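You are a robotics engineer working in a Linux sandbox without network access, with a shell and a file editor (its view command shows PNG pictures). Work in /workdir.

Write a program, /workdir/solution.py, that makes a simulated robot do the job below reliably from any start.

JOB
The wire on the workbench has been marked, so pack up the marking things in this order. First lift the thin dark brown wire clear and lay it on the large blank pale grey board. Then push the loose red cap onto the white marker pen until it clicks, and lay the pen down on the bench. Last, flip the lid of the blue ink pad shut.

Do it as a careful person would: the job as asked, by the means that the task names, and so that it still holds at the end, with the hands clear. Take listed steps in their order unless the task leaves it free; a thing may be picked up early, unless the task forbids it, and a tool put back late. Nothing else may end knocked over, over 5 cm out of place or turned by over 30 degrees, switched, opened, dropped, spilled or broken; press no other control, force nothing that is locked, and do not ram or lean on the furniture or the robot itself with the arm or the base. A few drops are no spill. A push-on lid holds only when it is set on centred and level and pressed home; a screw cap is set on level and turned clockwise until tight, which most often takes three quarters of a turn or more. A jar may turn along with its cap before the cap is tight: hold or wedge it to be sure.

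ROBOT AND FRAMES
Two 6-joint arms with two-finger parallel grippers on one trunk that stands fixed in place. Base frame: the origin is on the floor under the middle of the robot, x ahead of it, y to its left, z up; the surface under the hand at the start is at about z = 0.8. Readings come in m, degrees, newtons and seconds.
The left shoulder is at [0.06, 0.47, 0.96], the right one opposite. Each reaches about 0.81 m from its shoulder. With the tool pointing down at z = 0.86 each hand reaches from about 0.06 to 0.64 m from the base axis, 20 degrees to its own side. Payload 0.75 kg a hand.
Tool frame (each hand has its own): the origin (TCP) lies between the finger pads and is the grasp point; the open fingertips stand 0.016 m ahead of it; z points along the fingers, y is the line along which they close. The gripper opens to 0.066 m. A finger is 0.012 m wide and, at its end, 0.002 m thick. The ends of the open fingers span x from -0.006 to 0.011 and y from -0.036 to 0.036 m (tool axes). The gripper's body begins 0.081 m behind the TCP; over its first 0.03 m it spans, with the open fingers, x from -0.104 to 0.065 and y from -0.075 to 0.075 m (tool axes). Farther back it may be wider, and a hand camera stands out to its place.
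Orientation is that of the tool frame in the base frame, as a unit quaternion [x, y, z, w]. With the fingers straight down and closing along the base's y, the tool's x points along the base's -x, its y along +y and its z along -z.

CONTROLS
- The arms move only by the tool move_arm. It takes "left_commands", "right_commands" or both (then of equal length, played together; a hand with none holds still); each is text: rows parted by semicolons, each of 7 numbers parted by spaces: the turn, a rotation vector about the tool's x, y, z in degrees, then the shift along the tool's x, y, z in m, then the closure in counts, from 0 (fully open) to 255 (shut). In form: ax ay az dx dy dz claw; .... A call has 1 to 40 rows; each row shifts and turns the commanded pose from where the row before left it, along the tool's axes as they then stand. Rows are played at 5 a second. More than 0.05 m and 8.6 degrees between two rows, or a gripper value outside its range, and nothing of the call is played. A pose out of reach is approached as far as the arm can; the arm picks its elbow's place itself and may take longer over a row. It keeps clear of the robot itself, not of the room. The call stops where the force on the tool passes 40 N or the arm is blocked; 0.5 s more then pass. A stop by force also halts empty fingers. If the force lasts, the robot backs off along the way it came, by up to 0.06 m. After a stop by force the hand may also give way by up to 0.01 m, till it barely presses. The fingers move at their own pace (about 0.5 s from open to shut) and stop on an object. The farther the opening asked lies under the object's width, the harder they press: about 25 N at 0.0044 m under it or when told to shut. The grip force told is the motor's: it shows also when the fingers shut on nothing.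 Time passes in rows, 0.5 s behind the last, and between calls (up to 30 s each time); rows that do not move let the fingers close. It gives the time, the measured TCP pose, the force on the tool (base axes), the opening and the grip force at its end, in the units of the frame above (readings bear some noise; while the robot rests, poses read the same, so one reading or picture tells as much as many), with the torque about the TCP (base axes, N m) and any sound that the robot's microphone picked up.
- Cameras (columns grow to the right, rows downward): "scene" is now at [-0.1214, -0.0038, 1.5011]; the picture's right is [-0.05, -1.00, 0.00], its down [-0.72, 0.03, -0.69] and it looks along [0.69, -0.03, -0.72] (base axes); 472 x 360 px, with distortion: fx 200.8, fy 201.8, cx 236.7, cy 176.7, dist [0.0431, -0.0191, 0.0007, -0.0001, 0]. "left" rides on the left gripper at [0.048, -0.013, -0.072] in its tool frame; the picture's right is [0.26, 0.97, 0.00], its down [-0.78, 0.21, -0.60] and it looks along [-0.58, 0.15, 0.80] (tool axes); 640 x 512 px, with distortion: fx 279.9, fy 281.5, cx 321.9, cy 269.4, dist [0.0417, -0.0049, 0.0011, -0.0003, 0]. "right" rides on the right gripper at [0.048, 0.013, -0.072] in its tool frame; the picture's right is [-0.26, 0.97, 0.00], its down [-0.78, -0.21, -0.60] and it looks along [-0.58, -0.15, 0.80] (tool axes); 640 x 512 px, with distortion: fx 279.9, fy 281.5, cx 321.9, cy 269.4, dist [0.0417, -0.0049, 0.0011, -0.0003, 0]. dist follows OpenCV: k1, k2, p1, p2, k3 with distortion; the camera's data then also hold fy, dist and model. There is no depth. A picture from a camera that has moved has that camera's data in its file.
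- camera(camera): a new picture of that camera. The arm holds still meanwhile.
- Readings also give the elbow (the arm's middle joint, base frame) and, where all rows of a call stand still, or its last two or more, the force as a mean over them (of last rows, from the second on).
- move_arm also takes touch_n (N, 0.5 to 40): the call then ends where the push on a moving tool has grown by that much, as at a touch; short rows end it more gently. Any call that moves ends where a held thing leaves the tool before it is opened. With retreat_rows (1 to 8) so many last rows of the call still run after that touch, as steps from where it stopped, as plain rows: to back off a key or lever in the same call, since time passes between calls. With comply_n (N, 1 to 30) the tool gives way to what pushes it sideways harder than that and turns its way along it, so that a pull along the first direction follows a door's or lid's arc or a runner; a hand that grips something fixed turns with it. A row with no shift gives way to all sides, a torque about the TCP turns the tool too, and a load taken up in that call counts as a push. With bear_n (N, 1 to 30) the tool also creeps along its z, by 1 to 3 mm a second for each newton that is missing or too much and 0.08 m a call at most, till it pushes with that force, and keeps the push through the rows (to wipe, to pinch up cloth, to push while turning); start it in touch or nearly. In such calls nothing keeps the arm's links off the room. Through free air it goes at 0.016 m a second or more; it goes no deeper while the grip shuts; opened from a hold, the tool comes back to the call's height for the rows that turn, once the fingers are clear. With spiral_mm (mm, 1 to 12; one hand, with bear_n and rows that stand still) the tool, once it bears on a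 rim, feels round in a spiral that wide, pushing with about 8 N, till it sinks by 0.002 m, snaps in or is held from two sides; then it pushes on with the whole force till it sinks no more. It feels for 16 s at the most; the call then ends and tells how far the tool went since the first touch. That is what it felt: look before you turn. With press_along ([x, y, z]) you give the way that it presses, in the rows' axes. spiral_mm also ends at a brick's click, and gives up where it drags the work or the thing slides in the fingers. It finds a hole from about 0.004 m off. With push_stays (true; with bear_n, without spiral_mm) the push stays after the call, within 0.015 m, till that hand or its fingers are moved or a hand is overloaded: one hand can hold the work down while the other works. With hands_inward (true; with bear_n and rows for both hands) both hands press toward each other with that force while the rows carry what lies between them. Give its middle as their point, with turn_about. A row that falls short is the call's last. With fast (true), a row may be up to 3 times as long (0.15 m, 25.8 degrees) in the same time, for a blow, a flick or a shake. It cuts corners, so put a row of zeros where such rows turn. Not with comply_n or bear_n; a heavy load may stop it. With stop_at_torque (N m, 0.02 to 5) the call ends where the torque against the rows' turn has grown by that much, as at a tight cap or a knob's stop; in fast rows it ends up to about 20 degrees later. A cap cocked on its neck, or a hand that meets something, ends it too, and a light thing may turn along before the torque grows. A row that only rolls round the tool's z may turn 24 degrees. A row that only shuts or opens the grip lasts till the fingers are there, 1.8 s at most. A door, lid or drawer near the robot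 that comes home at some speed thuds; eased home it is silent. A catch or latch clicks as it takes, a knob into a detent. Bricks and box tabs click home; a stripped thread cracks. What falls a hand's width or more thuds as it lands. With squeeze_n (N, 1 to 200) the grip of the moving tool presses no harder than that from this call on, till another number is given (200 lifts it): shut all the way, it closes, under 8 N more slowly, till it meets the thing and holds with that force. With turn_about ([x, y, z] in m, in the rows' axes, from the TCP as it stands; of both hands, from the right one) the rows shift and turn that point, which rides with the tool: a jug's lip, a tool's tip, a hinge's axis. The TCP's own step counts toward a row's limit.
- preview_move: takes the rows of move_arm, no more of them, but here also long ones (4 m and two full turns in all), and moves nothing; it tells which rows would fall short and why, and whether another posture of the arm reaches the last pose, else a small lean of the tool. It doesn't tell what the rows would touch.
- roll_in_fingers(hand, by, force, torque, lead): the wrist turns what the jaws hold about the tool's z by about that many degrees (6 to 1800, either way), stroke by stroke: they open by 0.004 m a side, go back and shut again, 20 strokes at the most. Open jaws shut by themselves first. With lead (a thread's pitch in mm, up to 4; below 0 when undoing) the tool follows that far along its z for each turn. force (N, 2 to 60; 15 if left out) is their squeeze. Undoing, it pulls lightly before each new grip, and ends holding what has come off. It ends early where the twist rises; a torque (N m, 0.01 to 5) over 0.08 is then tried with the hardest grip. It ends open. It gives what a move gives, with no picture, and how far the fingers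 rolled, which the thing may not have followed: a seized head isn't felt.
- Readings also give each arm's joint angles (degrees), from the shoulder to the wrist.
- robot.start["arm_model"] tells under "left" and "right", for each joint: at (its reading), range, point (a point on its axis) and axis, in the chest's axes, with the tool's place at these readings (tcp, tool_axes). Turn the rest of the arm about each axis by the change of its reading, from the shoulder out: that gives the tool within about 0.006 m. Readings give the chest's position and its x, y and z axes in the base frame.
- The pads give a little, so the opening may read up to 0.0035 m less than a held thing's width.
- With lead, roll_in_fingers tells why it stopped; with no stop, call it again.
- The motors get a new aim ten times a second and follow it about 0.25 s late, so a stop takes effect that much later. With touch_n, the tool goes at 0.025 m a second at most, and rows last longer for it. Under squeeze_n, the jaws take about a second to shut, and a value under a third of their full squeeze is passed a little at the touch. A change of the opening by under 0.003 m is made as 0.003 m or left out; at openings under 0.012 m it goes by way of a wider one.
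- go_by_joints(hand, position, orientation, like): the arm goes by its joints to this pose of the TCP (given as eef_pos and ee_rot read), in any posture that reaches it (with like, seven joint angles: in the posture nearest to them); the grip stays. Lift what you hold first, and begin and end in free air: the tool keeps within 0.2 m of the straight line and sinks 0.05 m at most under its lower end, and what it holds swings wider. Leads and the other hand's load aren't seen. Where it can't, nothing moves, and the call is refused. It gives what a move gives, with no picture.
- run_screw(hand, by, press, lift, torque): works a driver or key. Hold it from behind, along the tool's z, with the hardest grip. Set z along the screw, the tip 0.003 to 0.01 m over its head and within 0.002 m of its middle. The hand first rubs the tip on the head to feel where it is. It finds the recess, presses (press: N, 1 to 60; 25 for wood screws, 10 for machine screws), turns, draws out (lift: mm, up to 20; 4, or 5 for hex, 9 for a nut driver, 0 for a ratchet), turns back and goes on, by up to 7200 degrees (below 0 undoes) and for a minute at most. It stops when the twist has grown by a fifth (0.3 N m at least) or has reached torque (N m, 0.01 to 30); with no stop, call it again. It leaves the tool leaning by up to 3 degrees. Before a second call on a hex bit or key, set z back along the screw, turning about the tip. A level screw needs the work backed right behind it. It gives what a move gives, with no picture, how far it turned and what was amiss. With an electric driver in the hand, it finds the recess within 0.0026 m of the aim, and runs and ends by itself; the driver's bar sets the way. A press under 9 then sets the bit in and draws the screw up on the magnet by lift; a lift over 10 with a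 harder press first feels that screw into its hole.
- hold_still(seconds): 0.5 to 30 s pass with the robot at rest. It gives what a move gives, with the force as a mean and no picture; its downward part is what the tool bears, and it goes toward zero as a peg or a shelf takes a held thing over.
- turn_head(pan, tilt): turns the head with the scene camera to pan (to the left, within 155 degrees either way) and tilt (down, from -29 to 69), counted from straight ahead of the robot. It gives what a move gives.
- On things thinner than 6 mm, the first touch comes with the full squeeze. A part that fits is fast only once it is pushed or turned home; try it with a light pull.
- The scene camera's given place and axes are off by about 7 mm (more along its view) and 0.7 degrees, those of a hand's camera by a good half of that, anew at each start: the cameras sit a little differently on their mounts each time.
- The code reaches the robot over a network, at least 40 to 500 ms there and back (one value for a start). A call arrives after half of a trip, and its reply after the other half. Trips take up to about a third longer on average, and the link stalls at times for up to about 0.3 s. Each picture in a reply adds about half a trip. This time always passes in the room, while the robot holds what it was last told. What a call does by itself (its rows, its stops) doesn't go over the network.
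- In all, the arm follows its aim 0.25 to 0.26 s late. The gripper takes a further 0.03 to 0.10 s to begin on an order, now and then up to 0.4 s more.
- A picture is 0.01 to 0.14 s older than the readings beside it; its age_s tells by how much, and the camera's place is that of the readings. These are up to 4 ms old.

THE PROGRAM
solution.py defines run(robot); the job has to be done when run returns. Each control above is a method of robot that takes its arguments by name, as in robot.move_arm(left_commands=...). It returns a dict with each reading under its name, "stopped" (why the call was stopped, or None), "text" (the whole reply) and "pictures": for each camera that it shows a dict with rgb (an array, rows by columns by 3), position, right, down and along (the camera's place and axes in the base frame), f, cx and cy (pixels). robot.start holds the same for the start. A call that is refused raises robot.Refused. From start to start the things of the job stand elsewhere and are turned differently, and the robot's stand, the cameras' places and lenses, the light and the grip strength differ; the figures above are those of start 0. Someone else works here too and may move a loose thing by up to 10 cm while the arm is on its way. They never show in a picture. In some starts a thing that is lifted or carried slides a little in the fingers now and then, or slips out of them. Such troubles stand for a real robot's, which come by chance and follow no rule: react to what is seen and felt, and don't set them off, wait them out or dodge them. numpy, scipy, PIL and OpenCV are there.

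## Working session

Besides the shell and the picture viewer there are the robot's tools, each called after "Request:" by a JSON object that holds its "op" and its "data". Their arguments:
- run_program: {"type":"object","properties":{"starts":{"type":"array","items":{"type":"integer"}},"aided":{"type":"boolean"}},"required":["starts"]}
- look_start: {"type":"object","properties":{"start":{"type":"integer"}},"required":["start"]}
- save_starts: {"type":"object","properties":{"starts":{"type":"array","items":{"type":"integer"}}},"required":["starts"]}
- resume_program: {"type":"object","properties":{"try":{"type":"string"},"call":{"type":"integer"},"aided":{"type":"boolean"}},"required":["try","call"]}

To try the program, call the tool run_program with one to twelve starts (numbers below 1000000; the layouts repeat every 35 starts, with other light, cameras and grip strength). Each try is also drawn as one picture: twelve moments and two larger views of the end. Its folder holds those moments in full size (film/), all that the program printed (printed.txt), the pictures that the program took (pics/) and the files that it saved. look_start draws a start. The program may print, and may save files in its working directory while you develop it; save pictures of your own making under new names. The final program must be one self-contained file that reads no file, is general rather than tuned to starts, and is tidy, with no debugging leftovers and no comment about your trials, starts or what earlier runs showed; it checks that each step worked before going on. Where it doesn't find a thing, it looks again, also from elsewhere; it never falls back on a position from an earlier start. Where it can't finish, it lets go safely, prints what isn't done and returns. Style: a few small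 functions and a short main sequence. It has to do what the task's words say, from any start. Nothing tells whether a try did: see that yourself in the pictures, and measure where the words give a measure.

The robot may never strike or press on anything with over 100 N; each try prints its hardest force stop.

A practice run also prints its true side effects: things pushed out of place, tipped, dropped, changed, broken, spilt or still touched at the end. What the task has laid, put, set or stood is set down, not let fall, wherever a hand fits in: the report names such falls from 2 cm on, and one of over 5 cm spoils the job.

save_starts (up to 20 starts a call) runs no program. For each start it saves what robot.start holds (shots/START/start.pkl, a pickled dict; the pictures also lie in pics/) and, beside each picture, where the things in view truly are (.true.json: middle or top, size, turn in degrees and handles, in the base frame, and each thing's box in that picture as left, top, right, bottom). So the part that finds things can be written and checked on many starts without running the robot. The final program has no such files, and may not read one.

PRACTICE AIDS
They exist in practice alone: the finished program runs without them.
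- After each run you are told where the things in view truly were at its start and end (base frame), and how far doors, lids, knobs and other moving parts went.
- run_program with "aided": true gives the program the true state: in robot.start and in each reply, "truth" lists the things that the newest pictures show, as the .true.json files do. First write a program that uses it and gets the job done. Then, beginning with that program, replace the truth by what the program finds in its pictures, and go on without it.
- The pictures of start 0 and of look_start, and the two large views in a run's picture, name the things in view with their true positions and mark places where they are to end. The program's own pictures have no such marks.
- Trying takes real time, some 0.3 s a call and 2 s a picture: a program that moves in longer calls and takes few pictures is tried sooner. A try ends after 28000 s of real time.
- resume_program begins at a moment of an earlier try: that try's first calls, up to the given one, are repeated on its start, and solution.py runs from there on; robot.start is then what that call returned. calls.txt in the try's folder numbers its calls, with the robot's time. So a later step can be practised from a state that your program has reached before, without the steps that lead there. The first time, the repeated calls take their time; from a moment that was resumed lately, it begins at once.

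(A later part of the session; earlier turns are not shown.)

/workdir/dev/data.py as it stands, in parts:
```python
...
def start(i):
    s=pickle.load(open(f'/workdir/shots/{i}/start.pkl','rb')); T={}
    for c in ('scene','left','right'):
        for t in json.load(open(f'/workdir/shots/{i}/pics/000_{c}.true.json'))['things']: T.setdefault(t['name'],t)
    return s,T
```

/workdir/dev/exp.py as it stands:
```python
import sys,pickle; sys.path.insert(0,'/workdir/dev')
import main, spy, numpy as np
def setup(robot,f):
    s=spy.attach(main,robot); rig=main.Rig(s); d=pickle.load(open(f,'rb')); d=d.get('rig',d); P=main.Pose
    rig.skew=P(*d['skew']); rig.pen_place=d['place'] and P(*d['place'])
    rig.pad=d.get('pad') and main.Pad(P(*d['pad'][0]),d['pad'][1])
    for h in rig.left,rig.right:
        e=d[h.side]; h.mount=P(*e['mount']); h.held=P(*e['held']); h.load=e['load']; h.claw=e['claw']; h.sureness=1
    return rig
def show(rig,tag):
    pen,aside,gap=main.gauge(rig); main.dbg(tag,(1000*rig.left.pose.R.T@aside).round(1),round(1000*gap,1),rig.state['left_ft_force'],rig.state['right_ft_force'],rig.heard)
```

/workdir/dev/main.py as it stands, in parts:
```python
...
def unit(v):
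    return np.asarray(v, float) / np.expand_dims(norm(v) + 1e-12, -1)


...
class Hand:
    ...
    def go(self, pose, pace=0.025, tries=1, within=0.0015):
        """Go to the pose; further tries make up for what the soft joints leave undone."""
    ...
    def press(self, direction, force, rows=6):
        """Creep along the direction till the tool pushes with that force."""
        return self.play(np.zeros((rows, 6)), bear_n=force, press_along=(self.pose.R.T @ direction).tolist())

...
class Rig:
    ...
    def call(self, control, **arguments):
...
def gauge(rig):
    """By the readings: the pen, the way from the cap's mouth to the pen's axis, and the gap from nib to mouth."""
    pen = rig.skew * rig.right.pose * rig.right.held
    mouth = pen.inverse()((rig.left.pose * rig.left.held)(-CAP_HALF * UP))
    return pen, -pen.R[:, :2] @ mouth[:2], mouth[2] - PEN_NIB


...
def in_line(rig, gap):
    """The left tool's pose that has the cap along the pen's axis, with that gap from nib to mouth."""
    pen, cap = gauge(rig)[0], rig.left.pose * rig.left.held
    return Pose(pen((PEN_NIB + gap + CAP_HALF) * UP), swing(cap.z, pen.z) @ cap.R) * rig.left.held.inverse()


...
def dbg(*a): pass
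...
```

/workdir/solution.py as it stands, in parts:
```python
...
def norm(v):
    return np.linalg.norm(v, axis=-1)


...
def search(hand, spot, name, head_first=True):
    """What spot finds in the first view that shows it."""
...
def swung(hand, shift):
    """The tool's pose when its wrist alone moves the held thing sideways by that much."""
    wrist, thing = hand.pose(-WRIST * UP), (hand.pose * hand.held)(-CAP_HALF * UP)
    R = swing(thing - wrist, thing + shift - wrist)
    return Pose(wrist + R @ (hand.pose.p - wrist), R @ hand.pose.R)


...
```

Request:
{"op": "run_program", "data": {"starts": [340,348,351,353,362,363,364,368,374,375,383]}}

```text
start 340: the program ran to its end; ended at 234 s after 168 calls; force stops 0; side effects: none; picture: runs/052_start340/film.png
truly, at the start (base frame, m): brown wire middle [0.524, -0.032, 0.803]; blank backing board middle [0.531, 0.279, 0.801], turned -30.0 degrees; marker pen middle [0.299, -0.18, 0.809], turned -90.0 degrees; ink pad lid middle [0.492, -0.141, 0.84], turned to 110.1 degrees (shut 0.0, open 179.0); marker cap middle [0.33, -0.05, 0.82], turned -90.0 degrees; ink pad middle [0.439, -0.154, 0.807], turned -76.0 degrees; staple gun middle [0.426, -0.466, 0.811], turned -73.0 degrees; staple gun lever middle [0.382, -0.468, 0.811], turned to -0.0 degrees (shut 0.0, open 26.0); staple magazine middle [0.462, -0.486, 0.811], slid to 0.0003 (shut 0.0, open 0.09); board offcut middle [0.493, -0.483, 0.801], turned -90.0 degrees; magazine catch middle [0.456, -0.529, 0.811], turned to -0.0 degrees (shut 0.0, open 28.0); board offcut middle [0.419, -0.593, 0.776], turned -90.0 degrees; packing tape roll middle [0.411, -0.638, 0.799], turned -90.0 degrees; moulding chip middle [0.458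, -0.625, 0.777], turned -90.0 degrees; moulding length middle [0.665, -0.549, 0.782], turned -1.0 degrees; staple box middle [0.563, -0.618, 0.789], turned 179.0 degrees
truly, at the end (base frame, m): brown wire middle [0.514, 0.285, 0.806]; blank backing board middle [0.53, 0.279, 0.801], turned -30.0 degrees; marker pen middle [0.313, -0.178, 0.809], turned -90.0 degrees; ink pad lid middle [0.433, -0.159, 0.814], turned to -0.0 degrees (shut 0.0, open 179.0); staple gun lever middle [0.382, -0.468, 0.811], turned to -0.0 degrees (shut 0.0, open 26.0); staple gun middle [0.426, -0.466, 0.811], turned -73.0 degrees; magazine catch middle [0.456, -0.529, 0.811], turned to -0.0 degrees (shut 0.0, open 28.0); staple magazine middle [0.462, -0.486, 0.811], slid to 0.0003 (shut 0.0, open 0.09); packing tape roll middle [0.411, -0.638, 0.799], turned -90.0 degrees; board offcut middle [0.419, -0.593, 0.776], turned -90.0 degrees; board offcut middle [0.493, -0.483, 0.801], turned -90.0 degrees; staple box middle [0.563, -0.618, 0.789], turned 179.0 degrees; marker cap middle [0.259, -0.179, 0.809], turned 90.0 degrees; foam board strip middle [0.463, -0.773, 0.777], turned -37.0 degrees; foam board strip middle [0.457, -0.789, 0.782], turned -37.0 degrees; foam board strip middle [0.422, -0.81, 0.782], turned -37.0 degrees
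truly, parts that move: ink pad lid turns from 0 (shut) to 179 (open) degrees: 110.1 at the start, -0 to 110.1 on the way, -0 at the end; staple gun lever turns from 0 (shut) to 26 (open) degrees: -0 at the start, -0 to -0 on the way, -0 at the end; staple magazine slides from 0 (shut) to 90 (open) mm: 0.3 at the start, 0.3 to 0.3 on the way, 0.3 at the end; magazine catch turns from 0 (shut) to 28 (open) degrees: -0 at the start, -0 to -0 on the way, -0 at the end

start 348: the program ran to its end; ended at 239 s after 182 calls; force stops 0; side effects: none; picture: runs/052_start348/film.png
truly, at the start (base frame, m): brown wire middle [0.524, -0.082, 0.803]; blank backing board middle [0.55, 0.233, 0.801], turned 23.0 degrees; marker pen middle [0.299, -0.23, 0.809], turned -90.0 degrees; ink pad lid middle [0.634, -0.298, 0.84], turned to 110.1 degrees (shut 0.0, open 179.0); marker cap middle [0.33, -0.1, 0.82], turned -90.0 degrees; staple gun middle [0.426, -0.516, 0.811], turned -73.0 degrees; ink pad middle [0.584, -0.275, 0.807], turned -114.0 degrees; staple gun lever middle [0.382, -0.518, 0.811], turned to -0.0 degrees (shut 0.0, open 26.0)
truly, at the end (base frame, m): brown wire middle [0.55, 0.243, 0.806]; blank backing board middle [0.549, 0.234, 0.801], turned 23.0 degrees; marker pen middle [0.322, -0.23, 0.809], turned -90.0 degrees; ink pad lid middle [0.575, -0.277, 0.814], turned to -0.0 degrees (shut 0.0, open 179.0); staple gun lever middle [0.382, -0.518, 0.811], turned to -0.0 degrees (shut 0.0, open 26.0); staple gun middle [0.426, -0.516, 0.811], turned -73.0 degrees; staple magazine middle [0.462, -0.536, 0.811], slid to 0.0003 (shut 0.0, open 0.09); magazine catch middle [0.456, -0.579, 0.811], turned to -0.0 degrees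 (shut 0.0, open 28.0); board offcut middle [0.493, -0.533, 0.801], turned -90.0 degrees; board offcut middle [0.419, -0.643, 0.776], turned -90.0 degrees; packing tape roll middle [0.411, -0.688, 0.799], turned -90.0 degrees; marker cap middle [0.268, -0.229, 0.809], turned 90.0 degrees; moulding chip middle [0.458, -0.675, 0.777], turned -90.0 degrees; staple box middle [0.563, -0.668, 0.789], turned 179.0 degrees; ink pad middle [0.575, -0.277, 0.807], turned -116.0 degrees; foam board strip middle [0.463, -0.823, 0.777], turned -37.0 degrees
truly, parts that move: ink pad lid turns from 0 (shut) to 179 (open) degrees: 110.1 at the start, -0 to 110.1 on the way, -0 at the end; staple gun lever turns from 0 (shut) to 26 (open) degrees: -0 at the start, -0 to -0 on the way, -0 at the end; staple magazine slides from 0 (shut) to 90 (open) mm: 0.3 at the start, 0.3 to 0.3 on the way, 0.3 at the end; magazine catch turns from 0 (shut) to 28 (open) degrees: -0 at the start, -0 to -0 on the way, -0 at the end

start 351: the program ran to its end; ended at 267 s after 161 calls; force stops 0; side effects: none; picture: runs/052_start351/film.png
truly, at the start (base frame, m): brown wire middle [0.524, -0.032, 0.803]; blank backing board middle [0.41, 0.256, 0.801], turned -159.0 degrees; marker pen middle [0.299, -0.18, 0.809], turned -90.0 degrees; ink pad lid middle [0.583, -0.218, 0.84], turned to 110.1 degrees (shut 0.0, open 179.0); marker cap middle [0.33, -0.05, 0.82], turned -90.0 degrees; staple gun middle [0.426, -0.466, 0.811], turned -73.0 degrees; staple gun lever middle [0.382, -0.468, 0.811], turned to -0.0 degrees (shut 0.0, open 26.0); staple magazine middle [0.462, -0.486, 0.811], slid to 0.0003 (shut 0.0, open 0.09); board offcut middle [0.493,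 -0.483, 0.801], turned -90.0 degrees; magazine catch middle [0.456, -0.529, 0.811], turned to -0.0 degrees (shut 0.0, open 28.0); ink pad middle [0.553, -0.264, 0.807], turned -33.0 degrees; board offcut middle [0.419, -0.593, 0.776], turned -90.0 degrees; packing tape roll middle [0.411, -0.638, 0.799], turned -90.0 degrees; moulding chip middle [0.458, -0.625, 0.777], turned -90.0 degrees; staple box middle [0.563, -0.618, 0.789], turned 179.0 degrees; moulding length middle [0.665, -0.549, 0.782], turned -1.0 degrees
truly, at the end (base frame, m): brown wire middle [0.4, 0.254, 0.806]; blank backing board middle [0.412, 0.251, 0.801], turned -159.0 degrees; marker pen middle [0.325, -0.179, 0.809], turned -90.0 degrees; ink pad lid middle [0.546, -0.269, 0.814], turned to -0.0 degrees (shut 0.0, open 179.0); staple gun lever middle [0.382, -0.468, 0.811], turned to -0.0 degrees (shut 0.0, open 26.0); staple gun middle [0.426, -0.466, 0.811], turned -73.0 degrees; magazine catch middle [0.456, -0.529, 0.811], turned to -0.0 degrees (shut 0.0, open 28.0); staple magazine middle [0.462, -0.486, 0.811], slid to 0.0003 (shut 0.0, open 0.09); packing tape roll middle [0.411, -0.638, 0.799], turned -90.0 degrees; board offcut middle [0.419, -0.593, 0.776], turned -90.0 degrees; board offcut middle [0.493, -0.483, 0.801], turned -90.0 degrees; staple box middle [0.563, -0.618, 0.789], turned 179.0 degrees; marker cap middle [0.271, -0.179, 0.809], turned 90.0 degrees; foam board strip middle [0.463, -0.773, 0.777], turned -37.0 degrees; ink pad middle [0.546, -0.269, 0.807], turned -31.0 degrees; foam board strip middle [0.457, -0.789, 0.782], turned -37.0 degrees
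truly, parts that move: ink pad lid turns from 0 (shut) to 179 (open) degrees: 110.1 at the start, -0 to 110.1 on the way, -0 at the end; staple gun lever turns from 0 (shut) to 26 (open) degrees: -0 at the start, -0 to -0 on the way, -0 at the end; staple magazine slides from 0 (shut) to 90 (open) mm: 0.3 at the start, 0.3 to 0.3 on the way, 0.3 at the end; magazine catch turns from 0 (shut) to 28 (open) degrees: -0 at the start, -0 to -0 on the way, -0 at the end

start 353: the program ran to its end; ended at 222 s after 169 calls; force stops 0; side effects: none; picture: runs/052_start353/film.png
truly, at the start (base frame, m): brown wire middle [0.524, -0.032, 0.803]; blank backing board middle [0.503, 0.234, 0.801], turned -158.0 degrees; marker pen middle [0.299, -0.18, 0.809], turned -90.0 degrees; ink pad lid middle [0.624, -0.306, 0.84], turned to 110.1 degrees (shut 0.0, open 179.0); marker cap middle [0.33, -0.05, 0.82], turned -90.0 degrees; staple gun middle [0.426, -0.466, 0.811], turned -73.0 degrees; staple gun lever middle [0.382, -0.468, 0.811], turned to -0.0 degrees (shut 0.0, open 26.0); board offcut middle [0.493, -0.483, 0.801], turned -90.0 degrees; magazine catch middle [0.456, -0.529, 0.811], turned to -0.0 degrees (shut 0.0, open 28.0); ink pad middle [0.6, -0.355, 0.807], turned -26.0 degrees; board offcut middle [0.419, -0.593, 0.776], turned -90.0 degrees; packing tape roll middle [0.411, -0.638, 0.799], turned -90.0 degrees
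truly, at the end (base frame, m): brown wire middle [0.489, 0.23, 0.806]; blank backing board middle [0.501, 0.239, 0.801], turned -158.0 degrees; marker pen middle [0.325, -0.178, 0.809], turned -90.0 degrees; ink pad lid middle [0.594, -0.358, 0.814], turned to -0.0 degrees (shut 0.0, open 179.0); staple gun lever middle [0.382, -0.468, 0.811], turned to -0.0 degrees (shut 0.0, open 26.0); staple gun middle [0.426, -0.466, 0.811], turned -73.0 degrees; magazine catch middle [0.456, -0.529, 0.811], turned to -0.0 degrees (shut 0.0, open 28.0); staple magazine middle [0.462, -0.486, 0.811], slid to 0.0003 (shut 0.0, open 0.09); packing tape roll middle [0.411, -0.638, 0.799], turned -90.0 degrees; board offcut middle [0.419, -0.593, 0.776], turned -90.0 degrees; board offcut middle [0.493, -0.483, 0.801], turned -90.0 degrees; marker cap middle [0.271, -0.178, 0.809], turned 90.0 degrees; staple box middle [0.563, -0.618, 0.789], turned 179.0 degrees; ink pad middle [0.594, -0.358, 0.807], turned -25.0 degrees; foam board strip middle [0.463, -0.773, 0.777], turned -37.0 degrees; foam board strip middle [0.457, -0.789, 0.782], turned -37.0 degrees
truly, parts that move: ink pad lid turns from 0 (shut) to 179 (open) degrees: 110.1 at the start, -0 to 110.1 on the way, -0 at the end; staple gun lever turns from 0 (shut) to 26 (open) degrees: -0 at the start, -0 to -0 on the way, -0 at the end; magazine catch turns from 0 (shut) to 28 (open) degrees: -0 at the start, -0 to -0 on the way, -0 at the end; staple magazine slides from 0 (shut) to 90 (open) mm: 0.3 at the start, 0.3 to 0.3 on the way, 0.3 at the end

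start 362: the program ran to its end; ended at 274 s after 160 calls; force stops 0; side effects: none; picture: runs/052_start362/film.png
truly, at the start (base frame, m): brown wire middle [0.524, -0.032, 0.803]; blank backing board middle [0.417, 0.272, 0.801], turned -114.0 degrees; marker pen middle [0.299, -0.18, 0.809], turned -90.0 degrees; ink pad lid middle [0.558, -0.182, 0.84], turned to 110.1 degrees (shut 0.0, open 179.0); marker cap middle [0.33, -0.05, 0.82], turned -90.0 degrees; staple gun middle [0.426, -0.466, 0.811], turned -73.0 degrees; staple magazine middle [0.462, -0.486, 0.811], slid to 0.0003 (shut 0.0, open 0.09); staple gun lever middle [0.382, -0.468, 0.811], turned to -0.0 degrees (shut 0.0, open 26.0); board offcut middle [0.493, -0.483, 0.801], turned -90.0 degrees; magazine catch middle [0.456, -0.529, 0.811], turned to -0.0 degrees (shut 0.0, open 28.0); ink pad middle [0.532, -0.23, 0.807], turned -28.0 degrees; board offcut middle [0.419, -0.593, 0.776], turned -90.0 degrees; packing tape roll middle [0.411, -0.638, 0.799], turned -90.0 degrees; staple box middle [0.563, -0.618, 0.789], turned 179.0 degrees; moulding chip middle [0.458, -0.625, 0.777], turned -90.0 degrees; moulding length middle [0.665, -0.549, 0.782], turned -1.0 degrees
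truly, at the end (base frame, m): brown wire middle [0.423, 0.285, 0.806]; blank backing board middle [0.411, 0.274, 0.801], turned -114.0 degrees; marker pen middle [0.328, -0.179, 0.809], turned -90.0 degrees; ink pad lid middle [0.524, -0.238, 0.814], turned to -0.0 degrees (shut 0.0, open 179.0); staple gun lever middle [0.382, -0.468, 0.811], turned to -0.0 degrees (shut 0.0, open 26.0); staple gun middle [0.426, -0.466, 0.811], turned -73.0 degrees; magazine catch middle [0.456, -0.529, 0.811], turned to -0.0 degrees (shut 0.0, open 28.0); staple magazine middle [0.462, -0.486, 0.811], slid to 0.0003 (shut 0.0, open 0.09); packing tape roll middle [0.411, -0.638, 0.799], turned -90.0 degrees; board offcut middle [0.419, -0.593, 0.776], turned -90.0 degrees; board offcut middle [0.493, -0.483, 0.801], turned -90.0 degrees; staple box middle [0.563, -0.618, 0.789], turned 179.0 degrees; marker cap middle [0.274, -0.179, 0.809], turned 90.0 degrees; foam board strip middle [0.463, -0.773, 0.777], turned -37.0 degrees; foam board strip middle [0.457, -0.789, 0.782], turned -37.0 degrees; foam board strip middle [0.422, -0.81, 0.782], turned -37.0 degrees
truly, parts that move: ink pad lid turns from 0 (shut) to 179 (open) degrees: 110.1 at the start, -0 to 110.1 on the way, -0 at the end; staple magazine slides from 0 (shut) to 90 (open) mm: 0.3 at the start, 0.3 to 0.3 on the way, 0.3 at the end; staple gun lever turns from 0 (shut) to 26 (open) degrees: -0 at the start, -0 to -0 on the way, -0 at the end; magazine catch turns from 0 (shut) to 28 (open) degrees: -0 at the start, -0 to -0 on the way, -0 at the end

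start 363: the program ran to its end; ended at 226 s after 173 calls; force stops 0; side effects: none; picture: runs/052_start363/film.png
truly, at the start (base frame, m): brown wire middle [0.524, -0.032, 0.803]; blank backing board middle [0.415, 0.315, 0.801], turned 115.0 degrees; marker pen middle [0.299, -0.18, 0.809], turned -90.0 degrees; ink pad lid middle [0.631, -0.331, 0.84], turned to 110.1 degrees (shut 0.0, open 179.0); marker cap middle [0.33, -0.05, 0.82], turned -90.0 degrees; staple gun lever middle [0.382, -0.468, 0.811], turned to -0.0 degrees (shut 0.0, open 26.0); staple gun middle [0.426, -0.466, 0.811], turned -73.0 degrees; board offcut middle [0.493, -0.483, 0.801], turned -90.0 degrees; magazine catch middle [0.456, -0.529, 0.811], turned to -0.0 degrees (shut 0.0, open 28.0); ink pad middle [0.58, -0.312, 0.807], turned -110.0 degrees; board offcut middle [0.419, -0.593, 0.776], turned -90.0 degrees; packing tape roll middle [0.411, -0.638, 0.799], turned -90.0 degrees; staple box middle [0.563, -0.618, 0.789], turned 179.0 degrees
truly, at the end (base frame, m): brown wire middle [0.395, 0.308, 0.806]; blank backing board middle [0.415, 0.315, 0.801], turned 115.0 degrees; marker pen middle [0.328, -0.179, 0.809], turned -91.0 degrees; ink pad lid middle [0.571, -0.313, 0.814], turned to -0.0 degrees (shut 0.0, open 179.0); staple gun lever middle [0.382, -0.468, 0.811], turned to -0.0 degrees (shut 0.0, open 26.0); staple gun middle [0.426, -0.466, 0.811], turned -73.0 degrees; magazine catch middle [0.456, -0.529, 0.811], turned to -0.0 degrees (shut 0.0, open 28.0); staple magazine middle [0.462, -0.486, 0.811], slid to 0.0003 (shut 0.0, open 0.09); packing tape roll middle [0.411, -0.638, 0.799], turned -90.0 degrees; board offcut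 middle [0.419, -0.593, 0.776], turned -90.0 degrees; board offcut middle [0.493, -0.483, 0.801], turned -90.0 degrees; marker cap middle [0.274, -0.179, 0.809], turned 89.0 degrees; staple box middle [0.563, -0.618, 0.789], turned 179.0 degrees; ink pad middle [0.571, -0.313, 0.807], turned -112.0 degrees; foam board strip middle [0.463, -0.773, 0.777], turned -37.0 degrees; foam board strip middle [0.457, -0.789, 0.782], turned -37.0 degrees
truly, parts that move: ink pad lid turns from 0 (shut) to 179 (open) degrees: 110.1 at the start, -0 to 110.1 on the way, -0 at the end; staple gun lever turns from 0 (shut) to 26 (open) degrees: -0 at the start, -0 to -0 on the way, -0 at the end; magazine catch turns from 0 (shut) to 28 (open) degrees: -0 at the start, -0 to -0 on the way, -0 at the end; staple magazine slides from 0 (shut) to 90 (open) mm: 0.3 at the start, 0.3 to 0.3 on the way, 0.3 at the end

start 364: the program ran to its end; ended at 228 s after 167 calls; force stops 0; side effects: none; picture: runs/052_start364/film.png
truly, at the start (base frame, m): brown wire middle [0.524, -0.082, 0.803]; blank backing board middle [0.612, 0.223, 0.801], turned -18.0 degrees; marker pen middle [0.299, -0.23, 0.809], turned -90.0 degrees; ink pad lid middle [0.575, -0.337, 0.84], turned to 110.1 degrees (shut 0.0, open 179.0); marker cap middle [0.33, -0.1, 0.82], turned -90.0 degrees; ink pad middle [0.52, -0.337, 0.807], turned -90.0 degrees; staple gun middle [0.426, -0.516, 0.811], turned -73.0 degrees; staple gun lever middle [0.382, -0.518, 0.811], turned to -0.0 degrees (shut 0.0, open 26.0); magazine catch middle [0.456, -0.579, 0.811], turned to -0.0 degrees (shut 0.0, open 28.0); board offcut middle [0.419, -0.643, 0.776], turned -90.0 degrees
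truly, at the end (base frame, m): brown wire middle [0.597, 0.215, 0.807]; blank backing board middle [0.611, 0.223, 0.801], turned -18.0 degrees; marker pen middle [0.32, -0.232, 0.809], turned -90.0 degrees; ink pad lid middle [0.513, -0.338, 0.814], turned to -0.0 degrees (shut 0.0, open 179.0); staple gun lever middle [0.382, -0.518, 0.811], turned to -0.0 degrees (shut 0.0, open 26.0); staple gun middle [0.426, -0.516, 0.811], turned -73.0 degrees; staple magazine middle [0.462, -0.536, 0.811], slid to 0.0003 (shut 0.0, open 0.09); magazine catch middle [0.456, -0.579, 0.811], turned to -0.0 degrees (shut 0.0, open 28.0); board offcut middle [0.493, -0.533, 0.801], turned -90.0 degrees; board offcut middle [0.419, -0.643, 0.776], turned -90.0 degrees; packing tape roll middle [0.411, -0.688, 0.799], turned -90.0 degrees; marker cap middle [0.266, -0.231, 0.809], turned 90.0 degrees; moulding chip middle [0.458, -0.675, 0.777], turned -90.0 degrees; ink pad middle [0.513, -0.338, 0.807], turned -90.0 degrees; staple box middle [0.563, -0.668, 0.789], turned 179.0 degrees; foam board strip middle [0.463, -0.823, 0.777], turned -37.0 degrees
truly, parts that move: ink pad lid turns from 0 (shut) to 179 (open) degrees: 110.1 at the start, -0 to 110.1 on the way, -0 at the end; staple gun lever turns from 0 (shut) to 26 (open) degrees: -0 at the start, -0 to -0 on the way, -0 at the end; magazine catch turns from 0 (shut) to 28 (open) degrees: -0 at the start, -0 to -0 on the way, -0 at the end; staple magazine slides from 0 (shut) to 90 (open) mm: 0.3 at the start, 0.3 to 0.3 on the way, 0.3 at the end

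start 368: the program ran to its end; ended at 244 s after 171 calls; force stops 0; side effects: none; picture: runs/052_start368/film.png
truly, at the start (base frame, m): brown wire middle [0.524, -0.032, 0.803]; blank backing board middle [0.443, 0.27, 0.801], turned -113.0 degrees; marker pen middle [0.299, -0.18, 0.809], turned -90.0 degrees; ink pad lid middle [0.605, -0.301, 0.84], turned to 110.1 degrees (shut 0.0, open 179.0); staple gun middle [0.426, -0.466, 0.811], turned -73.0 degrees; staple gun lever middle [0.382, -0.468, 0.811], turned to -0.0 degrees (shut 0.0, open 26.0); staple magazine middle [0.462, -0.486, 0.811], slid to 0.0003 (shut 0.0, open 0.09); magazine catch middle [0.456, -0.529, 0.811], turned to -0.0 degrees (shut 0.0, open 28.0); board offcut middle [0.493, -0.483, 0.801], turned -90.0 degrees; marker cap middle [0.33, -0.05, 0.82], turned -90.0 degrees; ink pad middle [0.576, -0.347, 0.807], turned -32.0 degrees; board offcut middle [0.419, -0.593, 0.776], turned -90.0 degrees; packing tape roll middle [0.411, -0.638, 0.799], turned -90.0 degrees; moulding chip middle [0.458, -0.625, 0.777], turned -90.0 degrees; staple box middle [0.563, -0.618, 0.789], turned 179.0 degrees; moulding length middle [0.665, -0.549, 0.782], turned -1.0 degrees
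truly, at the end (base frame, m): brown wire middle [0.455, 0.289, 0.806]; blank backing board middle [0.442, 0.27, 0.801], turned -113.0 degrees; marker pen middle [0.324, -0.176, 0.809], turned -89.0 degrees; ink pad lid middle [0.571, -0.349, 0.814], turned to -0.0 degrees (shut 0.0, open 179.0); staple gun lever middle [0.382, -0.468, 0.811], turned to -0.0 degrees (shut 0.0, open 26.0); staple gun middle [0.426, -0.466, 0.811], turned -73.0 degrees; magazine catch middle [0.456, -0.529, 0.811], turned to -0.0 degrees (shut 0.0, open 28.0); staple magazine middle [0.462, -0.486, 0.811], slid to 0.0003 (shut 0.0, open 0.09); packing tape roll middle [0.411, -0.638, 0.799], turned -90.0 degrees; board offcut middle [0.419, -0.593, 0.776], turned -90.0 degrees; board offcut middle [0.493, -0.483, 0.801], turned -90.0 degrees; marker cap middle [0.27, -0.177, 0.809], turned 91.0 degrees; staple box middle [0.563, -0.618, 0.789], turned 179.0 degrees; ink pad middle [0.571, -0.349, 0.807], turned -31.0 degrees; foam board strip middle [0.463, -0.773, 0.777], turned -37.0 degrees; foam board strip middle [0.457, -0.789, 0.782], turned -37.0 degrees
truly, parts that move: ink pad lid turns from 0 (shut) to 179 (open) degrees: 110.1 at the start, -0 to 110.1 on the way, -0 at the end; staple gun lever turns from 0 (shut) to 26 (open) degrees: -0 at the start, -0 to -0 on the way, -0 at the end; staple magazine slides from 0 (shut) to 90 (open) mm: 0.3 at the start, 0.3 to 0.3 on the way, 0.3 at the end; magazine catch turns from 0 (shut) to 28 (open) degrees: -0 at the start, -0 to -0 on the way, -0 at the end

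start 374: the program ran to its end; ended at 255 s after 199 calls; force stops 0; side effects: none; picture: runs/052_start374/film.png
truly, at the start (base frame, m): brown wire middle [0.524, -0.032, 0.803]; blank backing board middle [0.62, 0.275, 0.801], turned 39.0 degrees; marker pen middle [0.299, -0.18, 0.809], turned -90.0 degrees; ink pad lid middle [0.618, -0.298, 0.84], turned to 110.1 degrees (shut 0.0, open 179.0); marker cap middle [0.33, -0.05, 0.82], turned -90.0 degrees; staple gun middle [0.426, -0.466, 0.811], turned -73.0 degrees; staple gun lever middle [0.382, -0.468, 0.811], turned to -0.0 degrees (shut 0.0, open 26.0); ink pad middle [0.573, -0.329, 0.807], turned -55.0 degrees; magazine catch middle [0.456, -0.529, 0.811], turned to -0.0 degrees (shut 0.0, open 28.0)
truly, at the end (base frame, m): brown wire middle [0.625, 0.26, 0.806]; blank backing board middle [0.625, 0.269, 0.801], turned 39.0 degrees; marker pen middle [0.326, -0.177, 0.809], turned -90.0 degrees; ink pad lid middle [0.571, -0.33, 0.814], turned to -0.0 degrees (shut 0.0, open 179.0); staple gun lever middle [0.382, -0.468, 0.811], turned to -0.0 degrees (shut 0.0, open 26.0); staple gun middle [0.426, -0.466, 0.811], turned -73.0 degrees; magazine catch middle [0.456, -0.529, 0.811], turned to -0.0 degrees (shut 0.0, open 28.0); staple magazine middle [0.462, -0.486, 0.811], slid to 0.0003 (shut 0.0, open 0.09); packing tape roll middle [0.411, -0.638, 0.799], turned -90.0 degrees; board offcut middle [0.419, -0.593, 0.776], turned -90.0 degrees; board offcut middle [0.493, -0.483, 0.801], turned -90.0 degrees; staple box middle [0.563, -0.618, 0.789], turned 179.0 degrees; marker cap middle [0.272, -0.177, 0.809], turned 90.0 degrees; ink pad middle [0.571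, -0.33, 0.807], turned -54.0 degrees; foam board strip middle [0.463, -0.773, 0.777], turned -37.0 degrees; foam board strip middle [0.457, -0.789, 0.782], turned -37.0 degrees
truly, parts that move: ink pad lid turns from 0 (shut) to 179 (open) degrees: 110.1 at the start, -0 to 112.5 on the way, -0 at the end; staple gun lever turns from 0 (shut) to 26 (open) degrees: -0 at the start, -0 to -0 on the way, -0 at the end; magazine catch turns from 0 (shut) to 28 (open) degrees: -0 at the start, -0 to -0 on the way, -0 at the end; staple magazine slides from 0 (shut) to 90 (open) mm: 0.3 at the start, 0.3 to 0.3 on the way, 0.3 at the end

start 375: the program ran to its end; ended at 227 s after 182 calls; force stops 0; side effects: none; picture: runs/052_start375/film.png
truly, at the start (base frame, m): brown wire middle [0.524, -0.032, 0.803]; blank backing board middle [0.531, 0.279, 0.801], turned -30.0 degrees; marker pen middle [0.299, -0.18, 0.809], turned -90.0 degrees; ink pad lid middle [0.492, -0.141, 0.84], turned to 110.1 degrees (shut 0.0, open 179.0); marker cap middle [0.33, -0.05, 0.82], turned -90.0 degrees; ink pad middle [0.439, -0.154, 0.807], turned -76.0 degrees; staple gun middle [0.426, -0.466, 0.811], turned -73.0 degrees; staple gun lever middle [0.382, -0.468, 0.811], turned to -0.0 degrees (shut 0.0, open 26.0); staple magazine middle [0.462, -0.486, 0.811], slid to 0.0003 (shut 0.0, open 0.09); board offcut middle [0.493, -0.483, 0.801], turned -90.0 degrees; magazine catch middle [0.456, -0.529, 0.811], turned to -0.0 degrees (shut 0.0, open 28.0)
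truly, at the end (base frame, m): brown wire middle [0.51, 0.263, 0.806]; blank backing board middle [0.531, 0.279, 0.801], turned -30.0 degrees; marker pen middle [0.328, -0.174, 0.809], turned -89.0 degrees; ink pad lid middle [0.436, -0.155, 0.814], turned to -0.0 degrees (shut 0.0, open 179.0); staple gun lever middle [0.382, -0.468, 0.811], turned to -0.0 degrees (shut 0.0, open 26.0); staple gun middle [0.426, -0.466, 0.811], turned -73.0 degrees; magazine catch middle [0.456, -0.529, 0.811], turned to -0.0 degrees (shut 0.0, open 28.0); staple magazine middle [0.462, -0.486, 0.811], slid to 0.0003 (shut 0.0, open 0.09); packing tape roll middle [0.411, -0.638, 0.799], turned -90.0 degrees; board offcut middle [0.419, -0.593, 0.776], turned -90.0 degrees; board offcut middle [0.493, -0.483, 0.801], turned -90.0 degrees; staple box middle [0.563, -0.618, 0.789], turned 179.0 degrees; marker cap middle [0.274, -0.175, 0.809], turned 91.0 degrees; foam board strip middle [0.463, -0.773, 0.777], turned -37.0 degrees; foam board strip middle [0.457, -0.789, 0.782], turned -37.0 degrees; foam board strip middle [0.422, -0.81, 0.782], turned -37.0 degrees
truly, parts that move: ink pad lid turns from 0 (shut) to 179 (open) degrees: 110.1 at the start, -0 to 110.1 on the way, -0 at the end; staple gun lever turns from 0 (shut) to 26 (open) degrees: -0 at the start, -0 to -0 on the way, -0 at the end; staple magazine slides from 0 (shut) to 90 (open) mm: 0.3 at the start, 0.3 to 0.3 on the way, 0.3 at the end; magazine catch turns from 0 (shut) to 28 (open) degrees: -0 at the start, -0 to -0 on the way, -0 at the end

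start 383: the program ran to its end; ended at 242 s after 166 calls; force stops 0; side effects: none; picture: runs/052_start383/film.png
truly, at the start (base frame, m): brown wire middle [0.524, -0.082, 0.803]; blank backing board middle [0.55, 0.233, 0.801], turned 23.0 degrees; marker pen middle [0.299, -0.23, 0.809], turned -90.0 degrees; ink pad lid middle [0.634, -0.297, 0.84], turned to 110.1 degrees (shut 0.0, open 179.0); marker cap middle [0.33, -0.1, 0.82], turned -90.0 degrees; staple gun middle [0.426, -0.516, 0.811], turned -73.0 degrees; staple gun lever middle [0.382, -0.518, 0.811], turned to -0.0 degrees (shut 0.0, open 26.0); ink pad middle [0.584, -0.275, 0.807], turned -114.0 degrees; board offcut middle [0.493, -0.533, 0.801], turned -90.0 degrees
truly, at the end (base frame, m): brown wire middle [0.567, 0.224, 0.806]; blank backing board middle [0.551, 0.231, 0.801], turned 23.0 degrees; marker pen middle [0.333, -0.227, 0.809], turned -90.0 degrees; ink pad lid middle [0.579, -0.275, 0.814], turned to -0.0 degrees (shut 0.0, open 179.0); staple gun lever middle [0.382, -0.518, 0.811], turned to -0.0 degrees (shut 0.0, open 26.0); staple gun middle [0.426, -0.516, 0.811], turned -73.0 degrees; staple magazine middle [0.462, -0.536, 0.811], slid to 0.0003 (shut 0.0, open 0.09); magazine catch middle [0.456, -0.579, 0.811], turned to -0.0 degrees (shut 0.0, open 28.0); board offcut middle [0.493, -0.533, 0.801], turned -90.0 degrees; board offcut middle [0.419, -0.643, 0.776], turned -90.0 degrees; packing tape roll middle [0.411, -0.688, 0.799], turned -90.0 degrees; marker cap middle [0.279, -0.226, 0.809], turned 90.0 degrees; moulding chip middle [0.458, -0.675, 0.777], turned -90.0 degrees; staple box middle [0.563, -0.668, 0.789], turned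 179.0 degrees; ink pad middle [0.579, -0.275, 0.807], turned -116.0 degrees; foam board strip middle [0.463, -0.823, 0.777], turned -37.0 degrees
truly, parts that move: ink pad lid turns from 0 (shut) to 179 (open) degrees: 110.1 at the start, -0 to 110.1 on the way, -0 at the end; staple gun lever turns from 0 (shut) to 26 (open) degrees: -0 at the start, -0 to -0 on the way, -0 at the end; staple magazine slides from 0 (shut) to 90 (open) mm: 0.3 at the start, 0.3 to 0.3 on the way, 0.3 at the end; magazine catch turns from 0 (shut) to 28 (open) degrees: -0 at the start, -0 to -0 on the way, -0 at the end
```

```bash
cd /workdir; cp dev/fallback_047.py solution.py; python3 dev/summ.py 052; python3 - <<'EOF'
import glob,re,numpy as np
for f in sorted(glob.glob('runs/052*/log.txt')):
    L=open(f).read().splitlines(); F=[];j=None
    for l in L:
        if '* stroke' in l: j=l
        m=re.search(r'attempt/shut_lid/go +R \[(.*?)\] F\[(.*?)\]',l)
        if m: F.append(np.linalg.norm(np.array(m[2].replace('-',' -').split(),float)))
    print('%.0f'%max(F),f.split('/')[1],j[12:130])
EOF
```

```text
052_start340 homes w2 c2 p2 l2 margin 0.0566 sights 4 slide 3 push 8/-26.1 layp 1 lid 0.0186
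052_start348 homes w2 c2 p2 l2 margin 0.0356 sights 7 slide 3 push 8/-25.7 12/-26.8 layp 1 lid 0.0189
052_start351 homes w2 c2 p2 l2 margin 0.0426 sights 4 slide 4 push 8/-26.1 layp 1 lid 0.0184
052_start353 homes w2 c2 p2 l2 margin 0.0537 sights 4 slide 3 push 8/-25.4 12/-26.6 layp 1 lid 0.0139
052_start362 homes w2 c2 p2 l2 margin 0.0439 sights 4 slide 4 push 8/-26.4 layp 1 lid 0.0158
052_start363 homes w2 c2 p2 l2 margin 0.0534 sights 6 slide 3 push 8/-25.5 12/-26.3 layp 1 lid 0.0209
052_start364 homes w2 c2 p2 l2 margin 0.0557 sights 4 slide 3 push 8/-25.1 12/-26.3 layp 1 lid 0.0170
052_start368 homes w2 c2 p2 l2 margin 0.0552 sights 4 slide 4 push 8/-25.9 layp 1 lid 0.0195
052_start374 homes w2 c2 p2 l2 margin 0.0527 sights 9 slide 6 push 8/-25.8 12/-27.6 16/-29.2 20/-39.2 8/-27.4 layp 1 lid 0.0215
052_start375 homes w2 c2 p2 l4 margin 0.0605 sights 7 slide 3 push 8/-26.8 12/-30.8 layp 1 lid 0.0173
052_start383 homes w2 c2 p2 l2 margin 0.0271 sights 4 slide 4 push 8/-26.5 layp 1 lid 0.0190
31 052_start340  0.7077 [p[ 0.5481 -0.1218  0.8437] z[ 0.157  0.136 -0.978]] [35. 49.  0. 54.  1. 64. 21.]
36 052_start348  3.7838 [p[ 0.7123 -0.3193  0.8423] z[ 0.427  0.155 -0.891]] [  12.   57.    0.   43.    5.   53. -154.]
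31 052_start351  1.6527 [p[ 0.6179 -0.1515  0.8426] z[ 0.376  0.155 -0.914]] [ 31.  51.   0.  53.  -4.  52. 153.]
26 052_start353  0.8297 [p[ 0.6343 -0.2415  0.8432] z[ 0.303  0.062 -0.951]] [ 23.  50.   0.  55.  -4.  58. 132.]
30 052_start362  1.4042 [p[ 0.5907 -0.1187  0.8429] z[ 0.319  0.162 -0.934]] [ 34.  52.   0.  51.  -3.  56. 156.]
35 052_start363  3.2291 [p[ 0.7107 -0.3495  0.8423] z[ 0.435  0.13  -0.891]] [  10.   54.    0.   48.    4.   51. -158.]
32 052_start364  0.6696 [p[ 0.6407 -0.3305  0.8437] z[ 0.2    0.056 -0.978]] [13. 49.  0. 56.  1. 64.  7.]
29 052_start368  1.0570 [p[ 0.6404 -0.2383  0.8432] z[ 0.301  0.07  -0.951]] [ 23.  51.   0.  52.  -3.  59. 144.]
36 052_start374  3.9896 [p[ 0.6895 -0.2512  0.8423] z[ 0.437  0.124 -0.891]] [ 20.  56.   0.  46.  -2.  52. -11.]
32 052_start375  0.8466 [p[ 0.5503 -0.1201  0.8437] z[ 0.157  0.136 -0.978]] [  35.   50.    0.   53.    1.   65. -159.]
35 052_start383  2.7020 [p[ 0.7056 -0.3294  0.8423] z[ 0.425  0.159 -0.891]] [  11.   54.    0.   49.    6.   51. -148.]
```

```bash
cd /workdir; f=runs/052_start374/log.txt; grep -n "\* feel\|\* meeting" $f | cut -c1-170; n=$(grep -n "\* slide_on" $f | head -1 | cut -d: -f1); sed -n "$((n-6)),$((n+42))p" $f | cut -c1-150; echo; f=runs/052_start375/log.txt;  n=$(grep -n "\* slide_on" $f | head -1 | cut -d: -f1); sed -n "$((n-1)),$((n+12))p" $f | cut -c1-150; grep "\* feel" $f | cut -c1-170
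```

```text
122:    * feel left 0.9244 [p[ 0.0018 -0.001   0.0043] z[-0.261  0.067 -0.963]] [p[0.0022 0.0007 0.0017] z[-0.244  0.024 -0.97 ]]
124:    * feel right 1.1913 [p[0.003 0.    0.007] z[-1.     0.001  0.011]] [p[ 0.0037 -0.0001  0.0078] z[-1.     0.006  0.005]]
125:    * meeting 2.3720 [p[0.3787 0.0246 0.9366] z[ 0.041  0.9   -0.433]] [p[0.3676 0.0536 0.9792] z[ 0.479 -0.397 -0.783]] [  45.   29.    0.   96.   93.   37. -130.] [
288:    * feel right 0.8713 [p[ 0.0124 -0.      0.0038] z[-1.    -0.001  0.007]] [p[0.0128 0.0001 0.0047] z[-0.993 -0.008  0.115]]
#103 PIC 25 right attempt/pack_pen/cap_pen/line_up/sight/look
    * fitted [0.71 0.5 ]
    * fitted [0.7 0.5]
    * expect [ 0.4 -0.4 -0.1] gap -2.4 tilt 0.8
    * sight 1.2103 [ 0.2  0.3 -0.1] gap -3.3 tilt 0.8 
    * steer [ 0.2  0.3 -0.1] gap -3.3 tilt 0.8
    * slide_on [ 0.2  0.3 -0.1] gap -3.3 tilt 0.8
#104 t135.3 cap_pen/slide_on/go  L [0.3576 0.0618 0.9919] F[-7. 12. -2.] o0.0163 g26 
    * slide_on [-0.4 -0.4  0.1] gap -8.1 tilt 1.1
#105 t136.3 cap_pen/slide_on/go  L [0.3592 0.0595 0.9882] F[-7. 11.  0.] o0.0163 g26 
    * slide_on [ 0.2 -0.3 -0.1] gap -12.7 tilt 1.0
#106 t138.6 cap_pen/push_home/press  L [0.3675 0.0487 0.973 ] F[-8. 15.  6.] o0.0163 g26 
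    * push 8 -25.8000 
#107 t139.4 cap_pen/push_home/go  L [0.3692 0.0457 0.974 ] F[-0.  1.  9.] o0.0163 g26 
#108 t141.7 cap_pen/push_home/press  L [0.3741 0.0394 0.9637] F[-8. 17. 11.] o0.0163 g26 
    * push 12 -27.6000 
#109 t142.6 cap_pen/push_home/go  L [0.3746 0.0385 0.9628] F[-0.  3. 11.] o0.0163 g26 
#110 t144.9 cap_pen/push_home/press  L [0.3779 0.0341 0.9566] F[-10.  20.  16.] o0.0166 g26 
    * push 16 -29.2000 
#111 t145.8 cap_pen/push_home/go  L [0.3778 0.0336 0.9557] F[-0.  2. 17.] o0.0166 g25 
#112 t148.0 cap_pen/push_home/press  L [0.3802 0.0291 0.9437] F[-11.  20.  19.] o0.0166 g26 
    * push 20 -39.2000 
#113 t150.3 pack_pen/cap_pen/go  L [0.3613 0.0507 0.9579] F[  9. -17.  -4.] o0.0166 g26 
#114 PIC 26 left attempt/pack_pen/cap_pen/sight/look
#115 PIC 27 right attempt/pack_pen/cap_pen/sight/look
    * fitted [0.58 0.25]
    * fitted [0.11 0.05]
    * expect [ 2.4  2.2 -0.4] gap -25.3 tilt 2.5
    * sight 0.8261 [ 1.1 -0.8 -0.2] gap -18.1 tilt 4.8 
#116 t154.3 pack_pen/cap_pen/line_up  L [0.3498 0.078  1.005 ] F[-6. 11.  0.] o0.0166 g26 
#117 PIC 28 left attempt/pack_pen/cap_pen/line_up/sight/look
#118 PIC 29 right attempt/pack_pen/cap_pen/line_up/sight/look
    * slide left 0.3770 [-2.   0.  -1.5] [p[ 0.0011  0.0008 -0.0006] z[-0.261  0.021 -0.965]]
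    * slide right 1.1334 [ 8.5  0.  -4. ] [p[ 0.0124 -0.      0.0037] z[-1.    -0.     0.009]]
    * fitted [0.54 0.51]
    * fitted [0.54 0.5 ]
    * expect [ -0.  -10.6  -0.1] gap 46.9 tilt 0.6
    * sight 1.0520 [ 1.8 -6.6 -0.7] gap 45.0 tilt 2.0 
#119 t156.7 pack_pen/cap_pen/line_up  L [0.3528 0.0617 0.9913] F[-3.  7.  1.] o0.0166 g26 
#120 PIC 30 left attempt/pack_pen/cap_pen/line_up/sight/look
#121 PIC 31 right attempt/pack_pen/cap_pen/line_up/sight/look
    * slide left 0.4677 [-0.5 -0.   0. ] [p[ 0.0012  0.0007 -0.001 ] z[-0.268  0.02  -0.963]]
    * slide right 1.3464 [ 0. -0.  0.] [p[ 0.0124 -0.      0.0038] z[-1.    -0.001  0.007]]
    * fitted [0.78 0.51]
    * fitted [0.78 0.51]
    * expect [ 0.4  1.4 -0.1] gap 24.4 tilt 0.4
    * sight 1.2947 [ 0.7  2.9 -0.2] gap 22.0 tilt 1.9 
    * steer [ 0.7  2.9 -0.2] gap 22.0 tilt 1.9
#122 t159.0 line_up/steer/go  L [0.3542 0.0595 0.9827] F[-5.  9.  1.] o0.0166 g26 

    * steer [-0.2  0.8  0.1] gap -4.7 tilt 0.9
    * slide_on [-0.2  0.8  0.1] gap -4.7 tilt 0.9
#114 t134.0 cap_pen/slide_on/go  L [0.3496 0.0156 0.9793] F[-6.  8.  2.] o0.0163 g25 
    * slide_on [-0.6 -0.1  0.2] gap -7.9 tilt 1.3
#115 t135.0 cap_pen/slide_on/go  L [0.352  0.0142 0.9752] F[-4.  9.  2.] o0.0163 g25 
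    * slide_on [ 0.7 -0.8 -0.2] gap -12.5 tilt 0.9
#116 t137.2 cap_pen/push_home/press  L [0.3595 0.0045 0.9584] F[-8. 18.  6.] o0.0163 g25 
    * push 8 -26.8000 
#117 t138.0 cap_pen/push_home/go  L [0.361  0.0024 0.9589] F[-0.  2.  9.] o0.0163 g25 
#118 t140.2 cap_pen/push_home/press  L [ 0.3662 -0.0033  0.9476] F[-10.  21.  11.] o0.0166 g25 
      >> heard: snap
    * push 12 -30.8000 heard: snap
#119 t141.2 cap_pen/let_go/grip  L [ 0.3632 -0.0058  0.9351] F[-6. 11.  2.] o0.0456 g0 
#120 t143.4 pack_pen/cap_pen/go  L [0.3511 0.0158 0.9735] F[  7. -16.  -2.] o0.0456 g0 
    * feel left 0.9640 [p[ 0.0021 -0.0008  0.0042] z[-0.288  0.06  -0.956]] [p[0.0037 0.0005 0.0035] z[-0.28   0.013 -0.96 ]]
    * feel right 1.2014 [p[0.003 0.    0.007] z[-0.998  0.007 -0.055]] [p[ 0.0061 -0.0002  0.0078] z[-0.998  0.004 -0.061]]
    * feel right 0.7517 [p[ 0.0057 -0.0001  0.0084] z[-0.996 -0.006 -0.091]] [p[0.0084 0.001  0.0051] z[-0.997 -0.017 -0.076]]
```

```bash
cd /workdir; cat > dev/jam.py <<'EOF'
import sys; sys.path.insert(0,'/workdir/dev')
from exp import *
from main import *
import os
exec(open('/workdir/dev/jam_case.py').read())
def info(rig,tag):
    pen,aside,gap=gauge(rig); cap=rig.left.pose*rig.left.held; s=''
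    if TRUTH:
        T={t['name']:t for c in ('left',) for t in rig.call('camera',camera=c).get('truth') or []}
        if 'marker pen' in T and 'marker cap' in T:
            a,b=T['marker pen'],T['marker cap']
            if tag=='start': main.dbg(a,b)
            d=np.array(b['centre'])-a['centre']; s='true dist %.2f dir %s tilts %s %s yaw %s %s'%(1000*norm(d),np.degrees(pen.R.T@unit(d)).round(1)[:2],a.get('tilt'),b.get('tilt'),a.get('yaw'),b.get('yaw'))
    main.dbg(tag,'aside',(1000*pen.R.T@aside).round(1)[:2],'gap %.1f'%(1000*gap),'tilt',np.degrees(pen.R.T@cap.z).round(1)[:2],'F',(pen.R.T@rig.state['left_ft_force']).round(0),(pen.R.T@rig.state['right_ft_force']).round(0),s,rig.heard)
def run(robot):
    rig=setup(robot,STATE)
    info(rig,'start')
    trial(rig)
EOF
cat > dev/jam_case.py <<'EOF'
STATE='/workdir/runs/052_start374/026_left_sight.pkl'; TRUTH=True
def trial(rig):
    for force in 8,12,16:
        if force>8:
            rig.left.go(in_line(rig, gauge(rig)[2])); info(rig,'str')
        rig.left.press(-gauge(rig)[0].z, force, 8); info(rig,force)
        if rig.heard: break
EOF
cp dev/jam.py solution.py
```

```text
(no output)
```

Request:
{"op": "resume_program", "data": {"try": "052_start374", "call": 105, "aided": true}}

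```text
start 374: the program ran to its end; ended at 146 s after 11 calls; force stops 0; side effects: marker was pushed out of place; marker is still touched; marker/cap is still touched; marker does not stay where it was left; marker/cap does not stay where it was left; picture: runs/053_start374/film.png
truly, at the start (base frame, m): brown wire middle [0.524, -0.032, 0.803]; blank backing board middle [0.62, 0.275, 0.801], turned 39.0 degrees; marker pen middle [0.299, -0.18, 0.809], turned -90.0 degrees; ink pad lid middle [0.618, -0.298, 0.84], turned to 110.1 degrees (shut 0.0, open 179.0); marker cap middle [0.33, -0.05, 0.82], turned -90.0 degrees; staple gun middle [0.426, -0.466, 0.811], turned -73.0 degrees; staple gun lever middle [0.382, -0.468, 0.811], turned to -0.0 degrees (shut 0.0, open 26.0); ink pad middle [0.573, -0.329, 0.807], turned -55.0 degrees; magazine catch middle [0.456, -0.529, 0.811], turned to -0.0 degrees (shut 0.0, open 28.0)
truly, at the end (base frame, m): brown wire middle [0.625, 0.26, 0.806]; blank backing board middle [0.625, 0.269, 0.801], turned 39.0 degrees; marker pen middle [0.39, 0.016, 0.903], turned 105.0 degrees; ink pad lid middle [0.618, -0.298, 0.84], turned to 110.1 degrees (shut 0.0, open 179.0); marker cap middle [0.377, 0.033, 0.952], turned -29.0 degrees; ink pad middle [0.573, -0.329, 0.807], turned -55.0 degrees
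truly, parts that move: ink pad lid turns from 0 (shut) to 179 (open) degrees: 110.1 at the start, 110.1 to 110.1 on the way, 110.1 at the end; staple gun lever turns from 0 (shut) to 26 (open) degrees: -0 at the start, -0 to -0 on the way, -0 at the end; magazine catch turns from 0 (shut) to 28 (open) degrees: -0 at the start, -0 to -0 on the way, -0 at the end
```

```bash
cd /workdir; grep "\* " $(ls -d runs/* | tail -1)/log.txt | cut -c1-520
```

```text
    * {'name': 'marker pen', 'centre': [0.377, 0.029, 0.924], 'size': [0.019, 0.019, 0.122], 'yaw': 104.0, 'tilt': 31, 'foot_top_z': [0.866, 0.982]} {'name': 'marker cap', 'centre': [0.359, 0.059, 0.983], 'size': [0.018, 0.018, 0.04], 'yaw': -27.0, 'tilt': 30, 'foot_top_z': [0.959, 1.006]}
    * start aside [-0.1 -0.2] gap -12.6 tilt [ 0.9 -0.4] F [-8. -5.  7.] [ 3. -1.  1.] true dist 68.59 dir [ 3.4 -1.8] tilts 31 30 yaw 104.0 -27.0 
    * 8 aside [ 0.2 -0.6] gap -25.8 tilt [ 1.6 -1. ] F [-11.  -6.  14.] [ 6. -0. -3.] true dist 54.89 dir [ 6.4 -2.2] tilts 30 31 yaw 104.0 -27.0 
    * str aside [-2.8 -1.8] gap -26.5 tilt [-0.4 -0.2] F [7. 4. 7.] [ 5.  0. -5.] true dist 54.74 dir [ 8.7 -1.1] tilts 26 32 yaw 104.0 -27.0 
    * 12 aside [-3.9 -1.7] gap -27.7 tilt [ 0.3 -1.1] F [-9. -5. 20.] [ 3.  3. -9.] true dist 53.49 dir [10.4 -1.8] tilts 25 31 yaw 104.0 -28.0 
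    * str aside [-4.6 -2. ] gap -27.6 tilt [-0.2 -0.5] F [ 6.  4. 12.] [ 4.  2. -8.] true dist 53.14 dir [11.4 -1.8] tilts 25 31 yaw 105.0 -28.0 
    * 16 aside [-6.3 -2.4] gap -28.9 tilt [-0. -1.] F [-9. -8. 25.] [  4.   3. -12.] true dist 53.47 dir [13.3 -0.8] tilts 22 30 yaw 105.0 -29.0 
```

```bash
cd /workdir; sed -i "s/            if tag=='start': main.dbg(a,b)//" dev/jam.py; cp dev/jam.py solution.py
cat > dev/jam_case.py <<'EOF'
TRUTH=True
def setup(robot,_,setup=setup):
    return setup(robot,'/workdir/runs/052_start374/026_left_sight.pkl' if robot.start['left_eef_pos'][0]<0.39 else '/workdir/runs/049_start348/026_left_sight.pkl')
STATE=None
def trial(rig):
    for force in 8,12,12,16,16:
        if force>8:
            pen,aside,gap=gauge(rig)
            rig.left.go(swung(rig.left, 0.7*aside)); info(rig,'swg')
        rig.left.press(-gauge(rig)[0].z, force, 8); info(rig,force)
        if rig.heard: break
EOF
```

```text
(no output)
```

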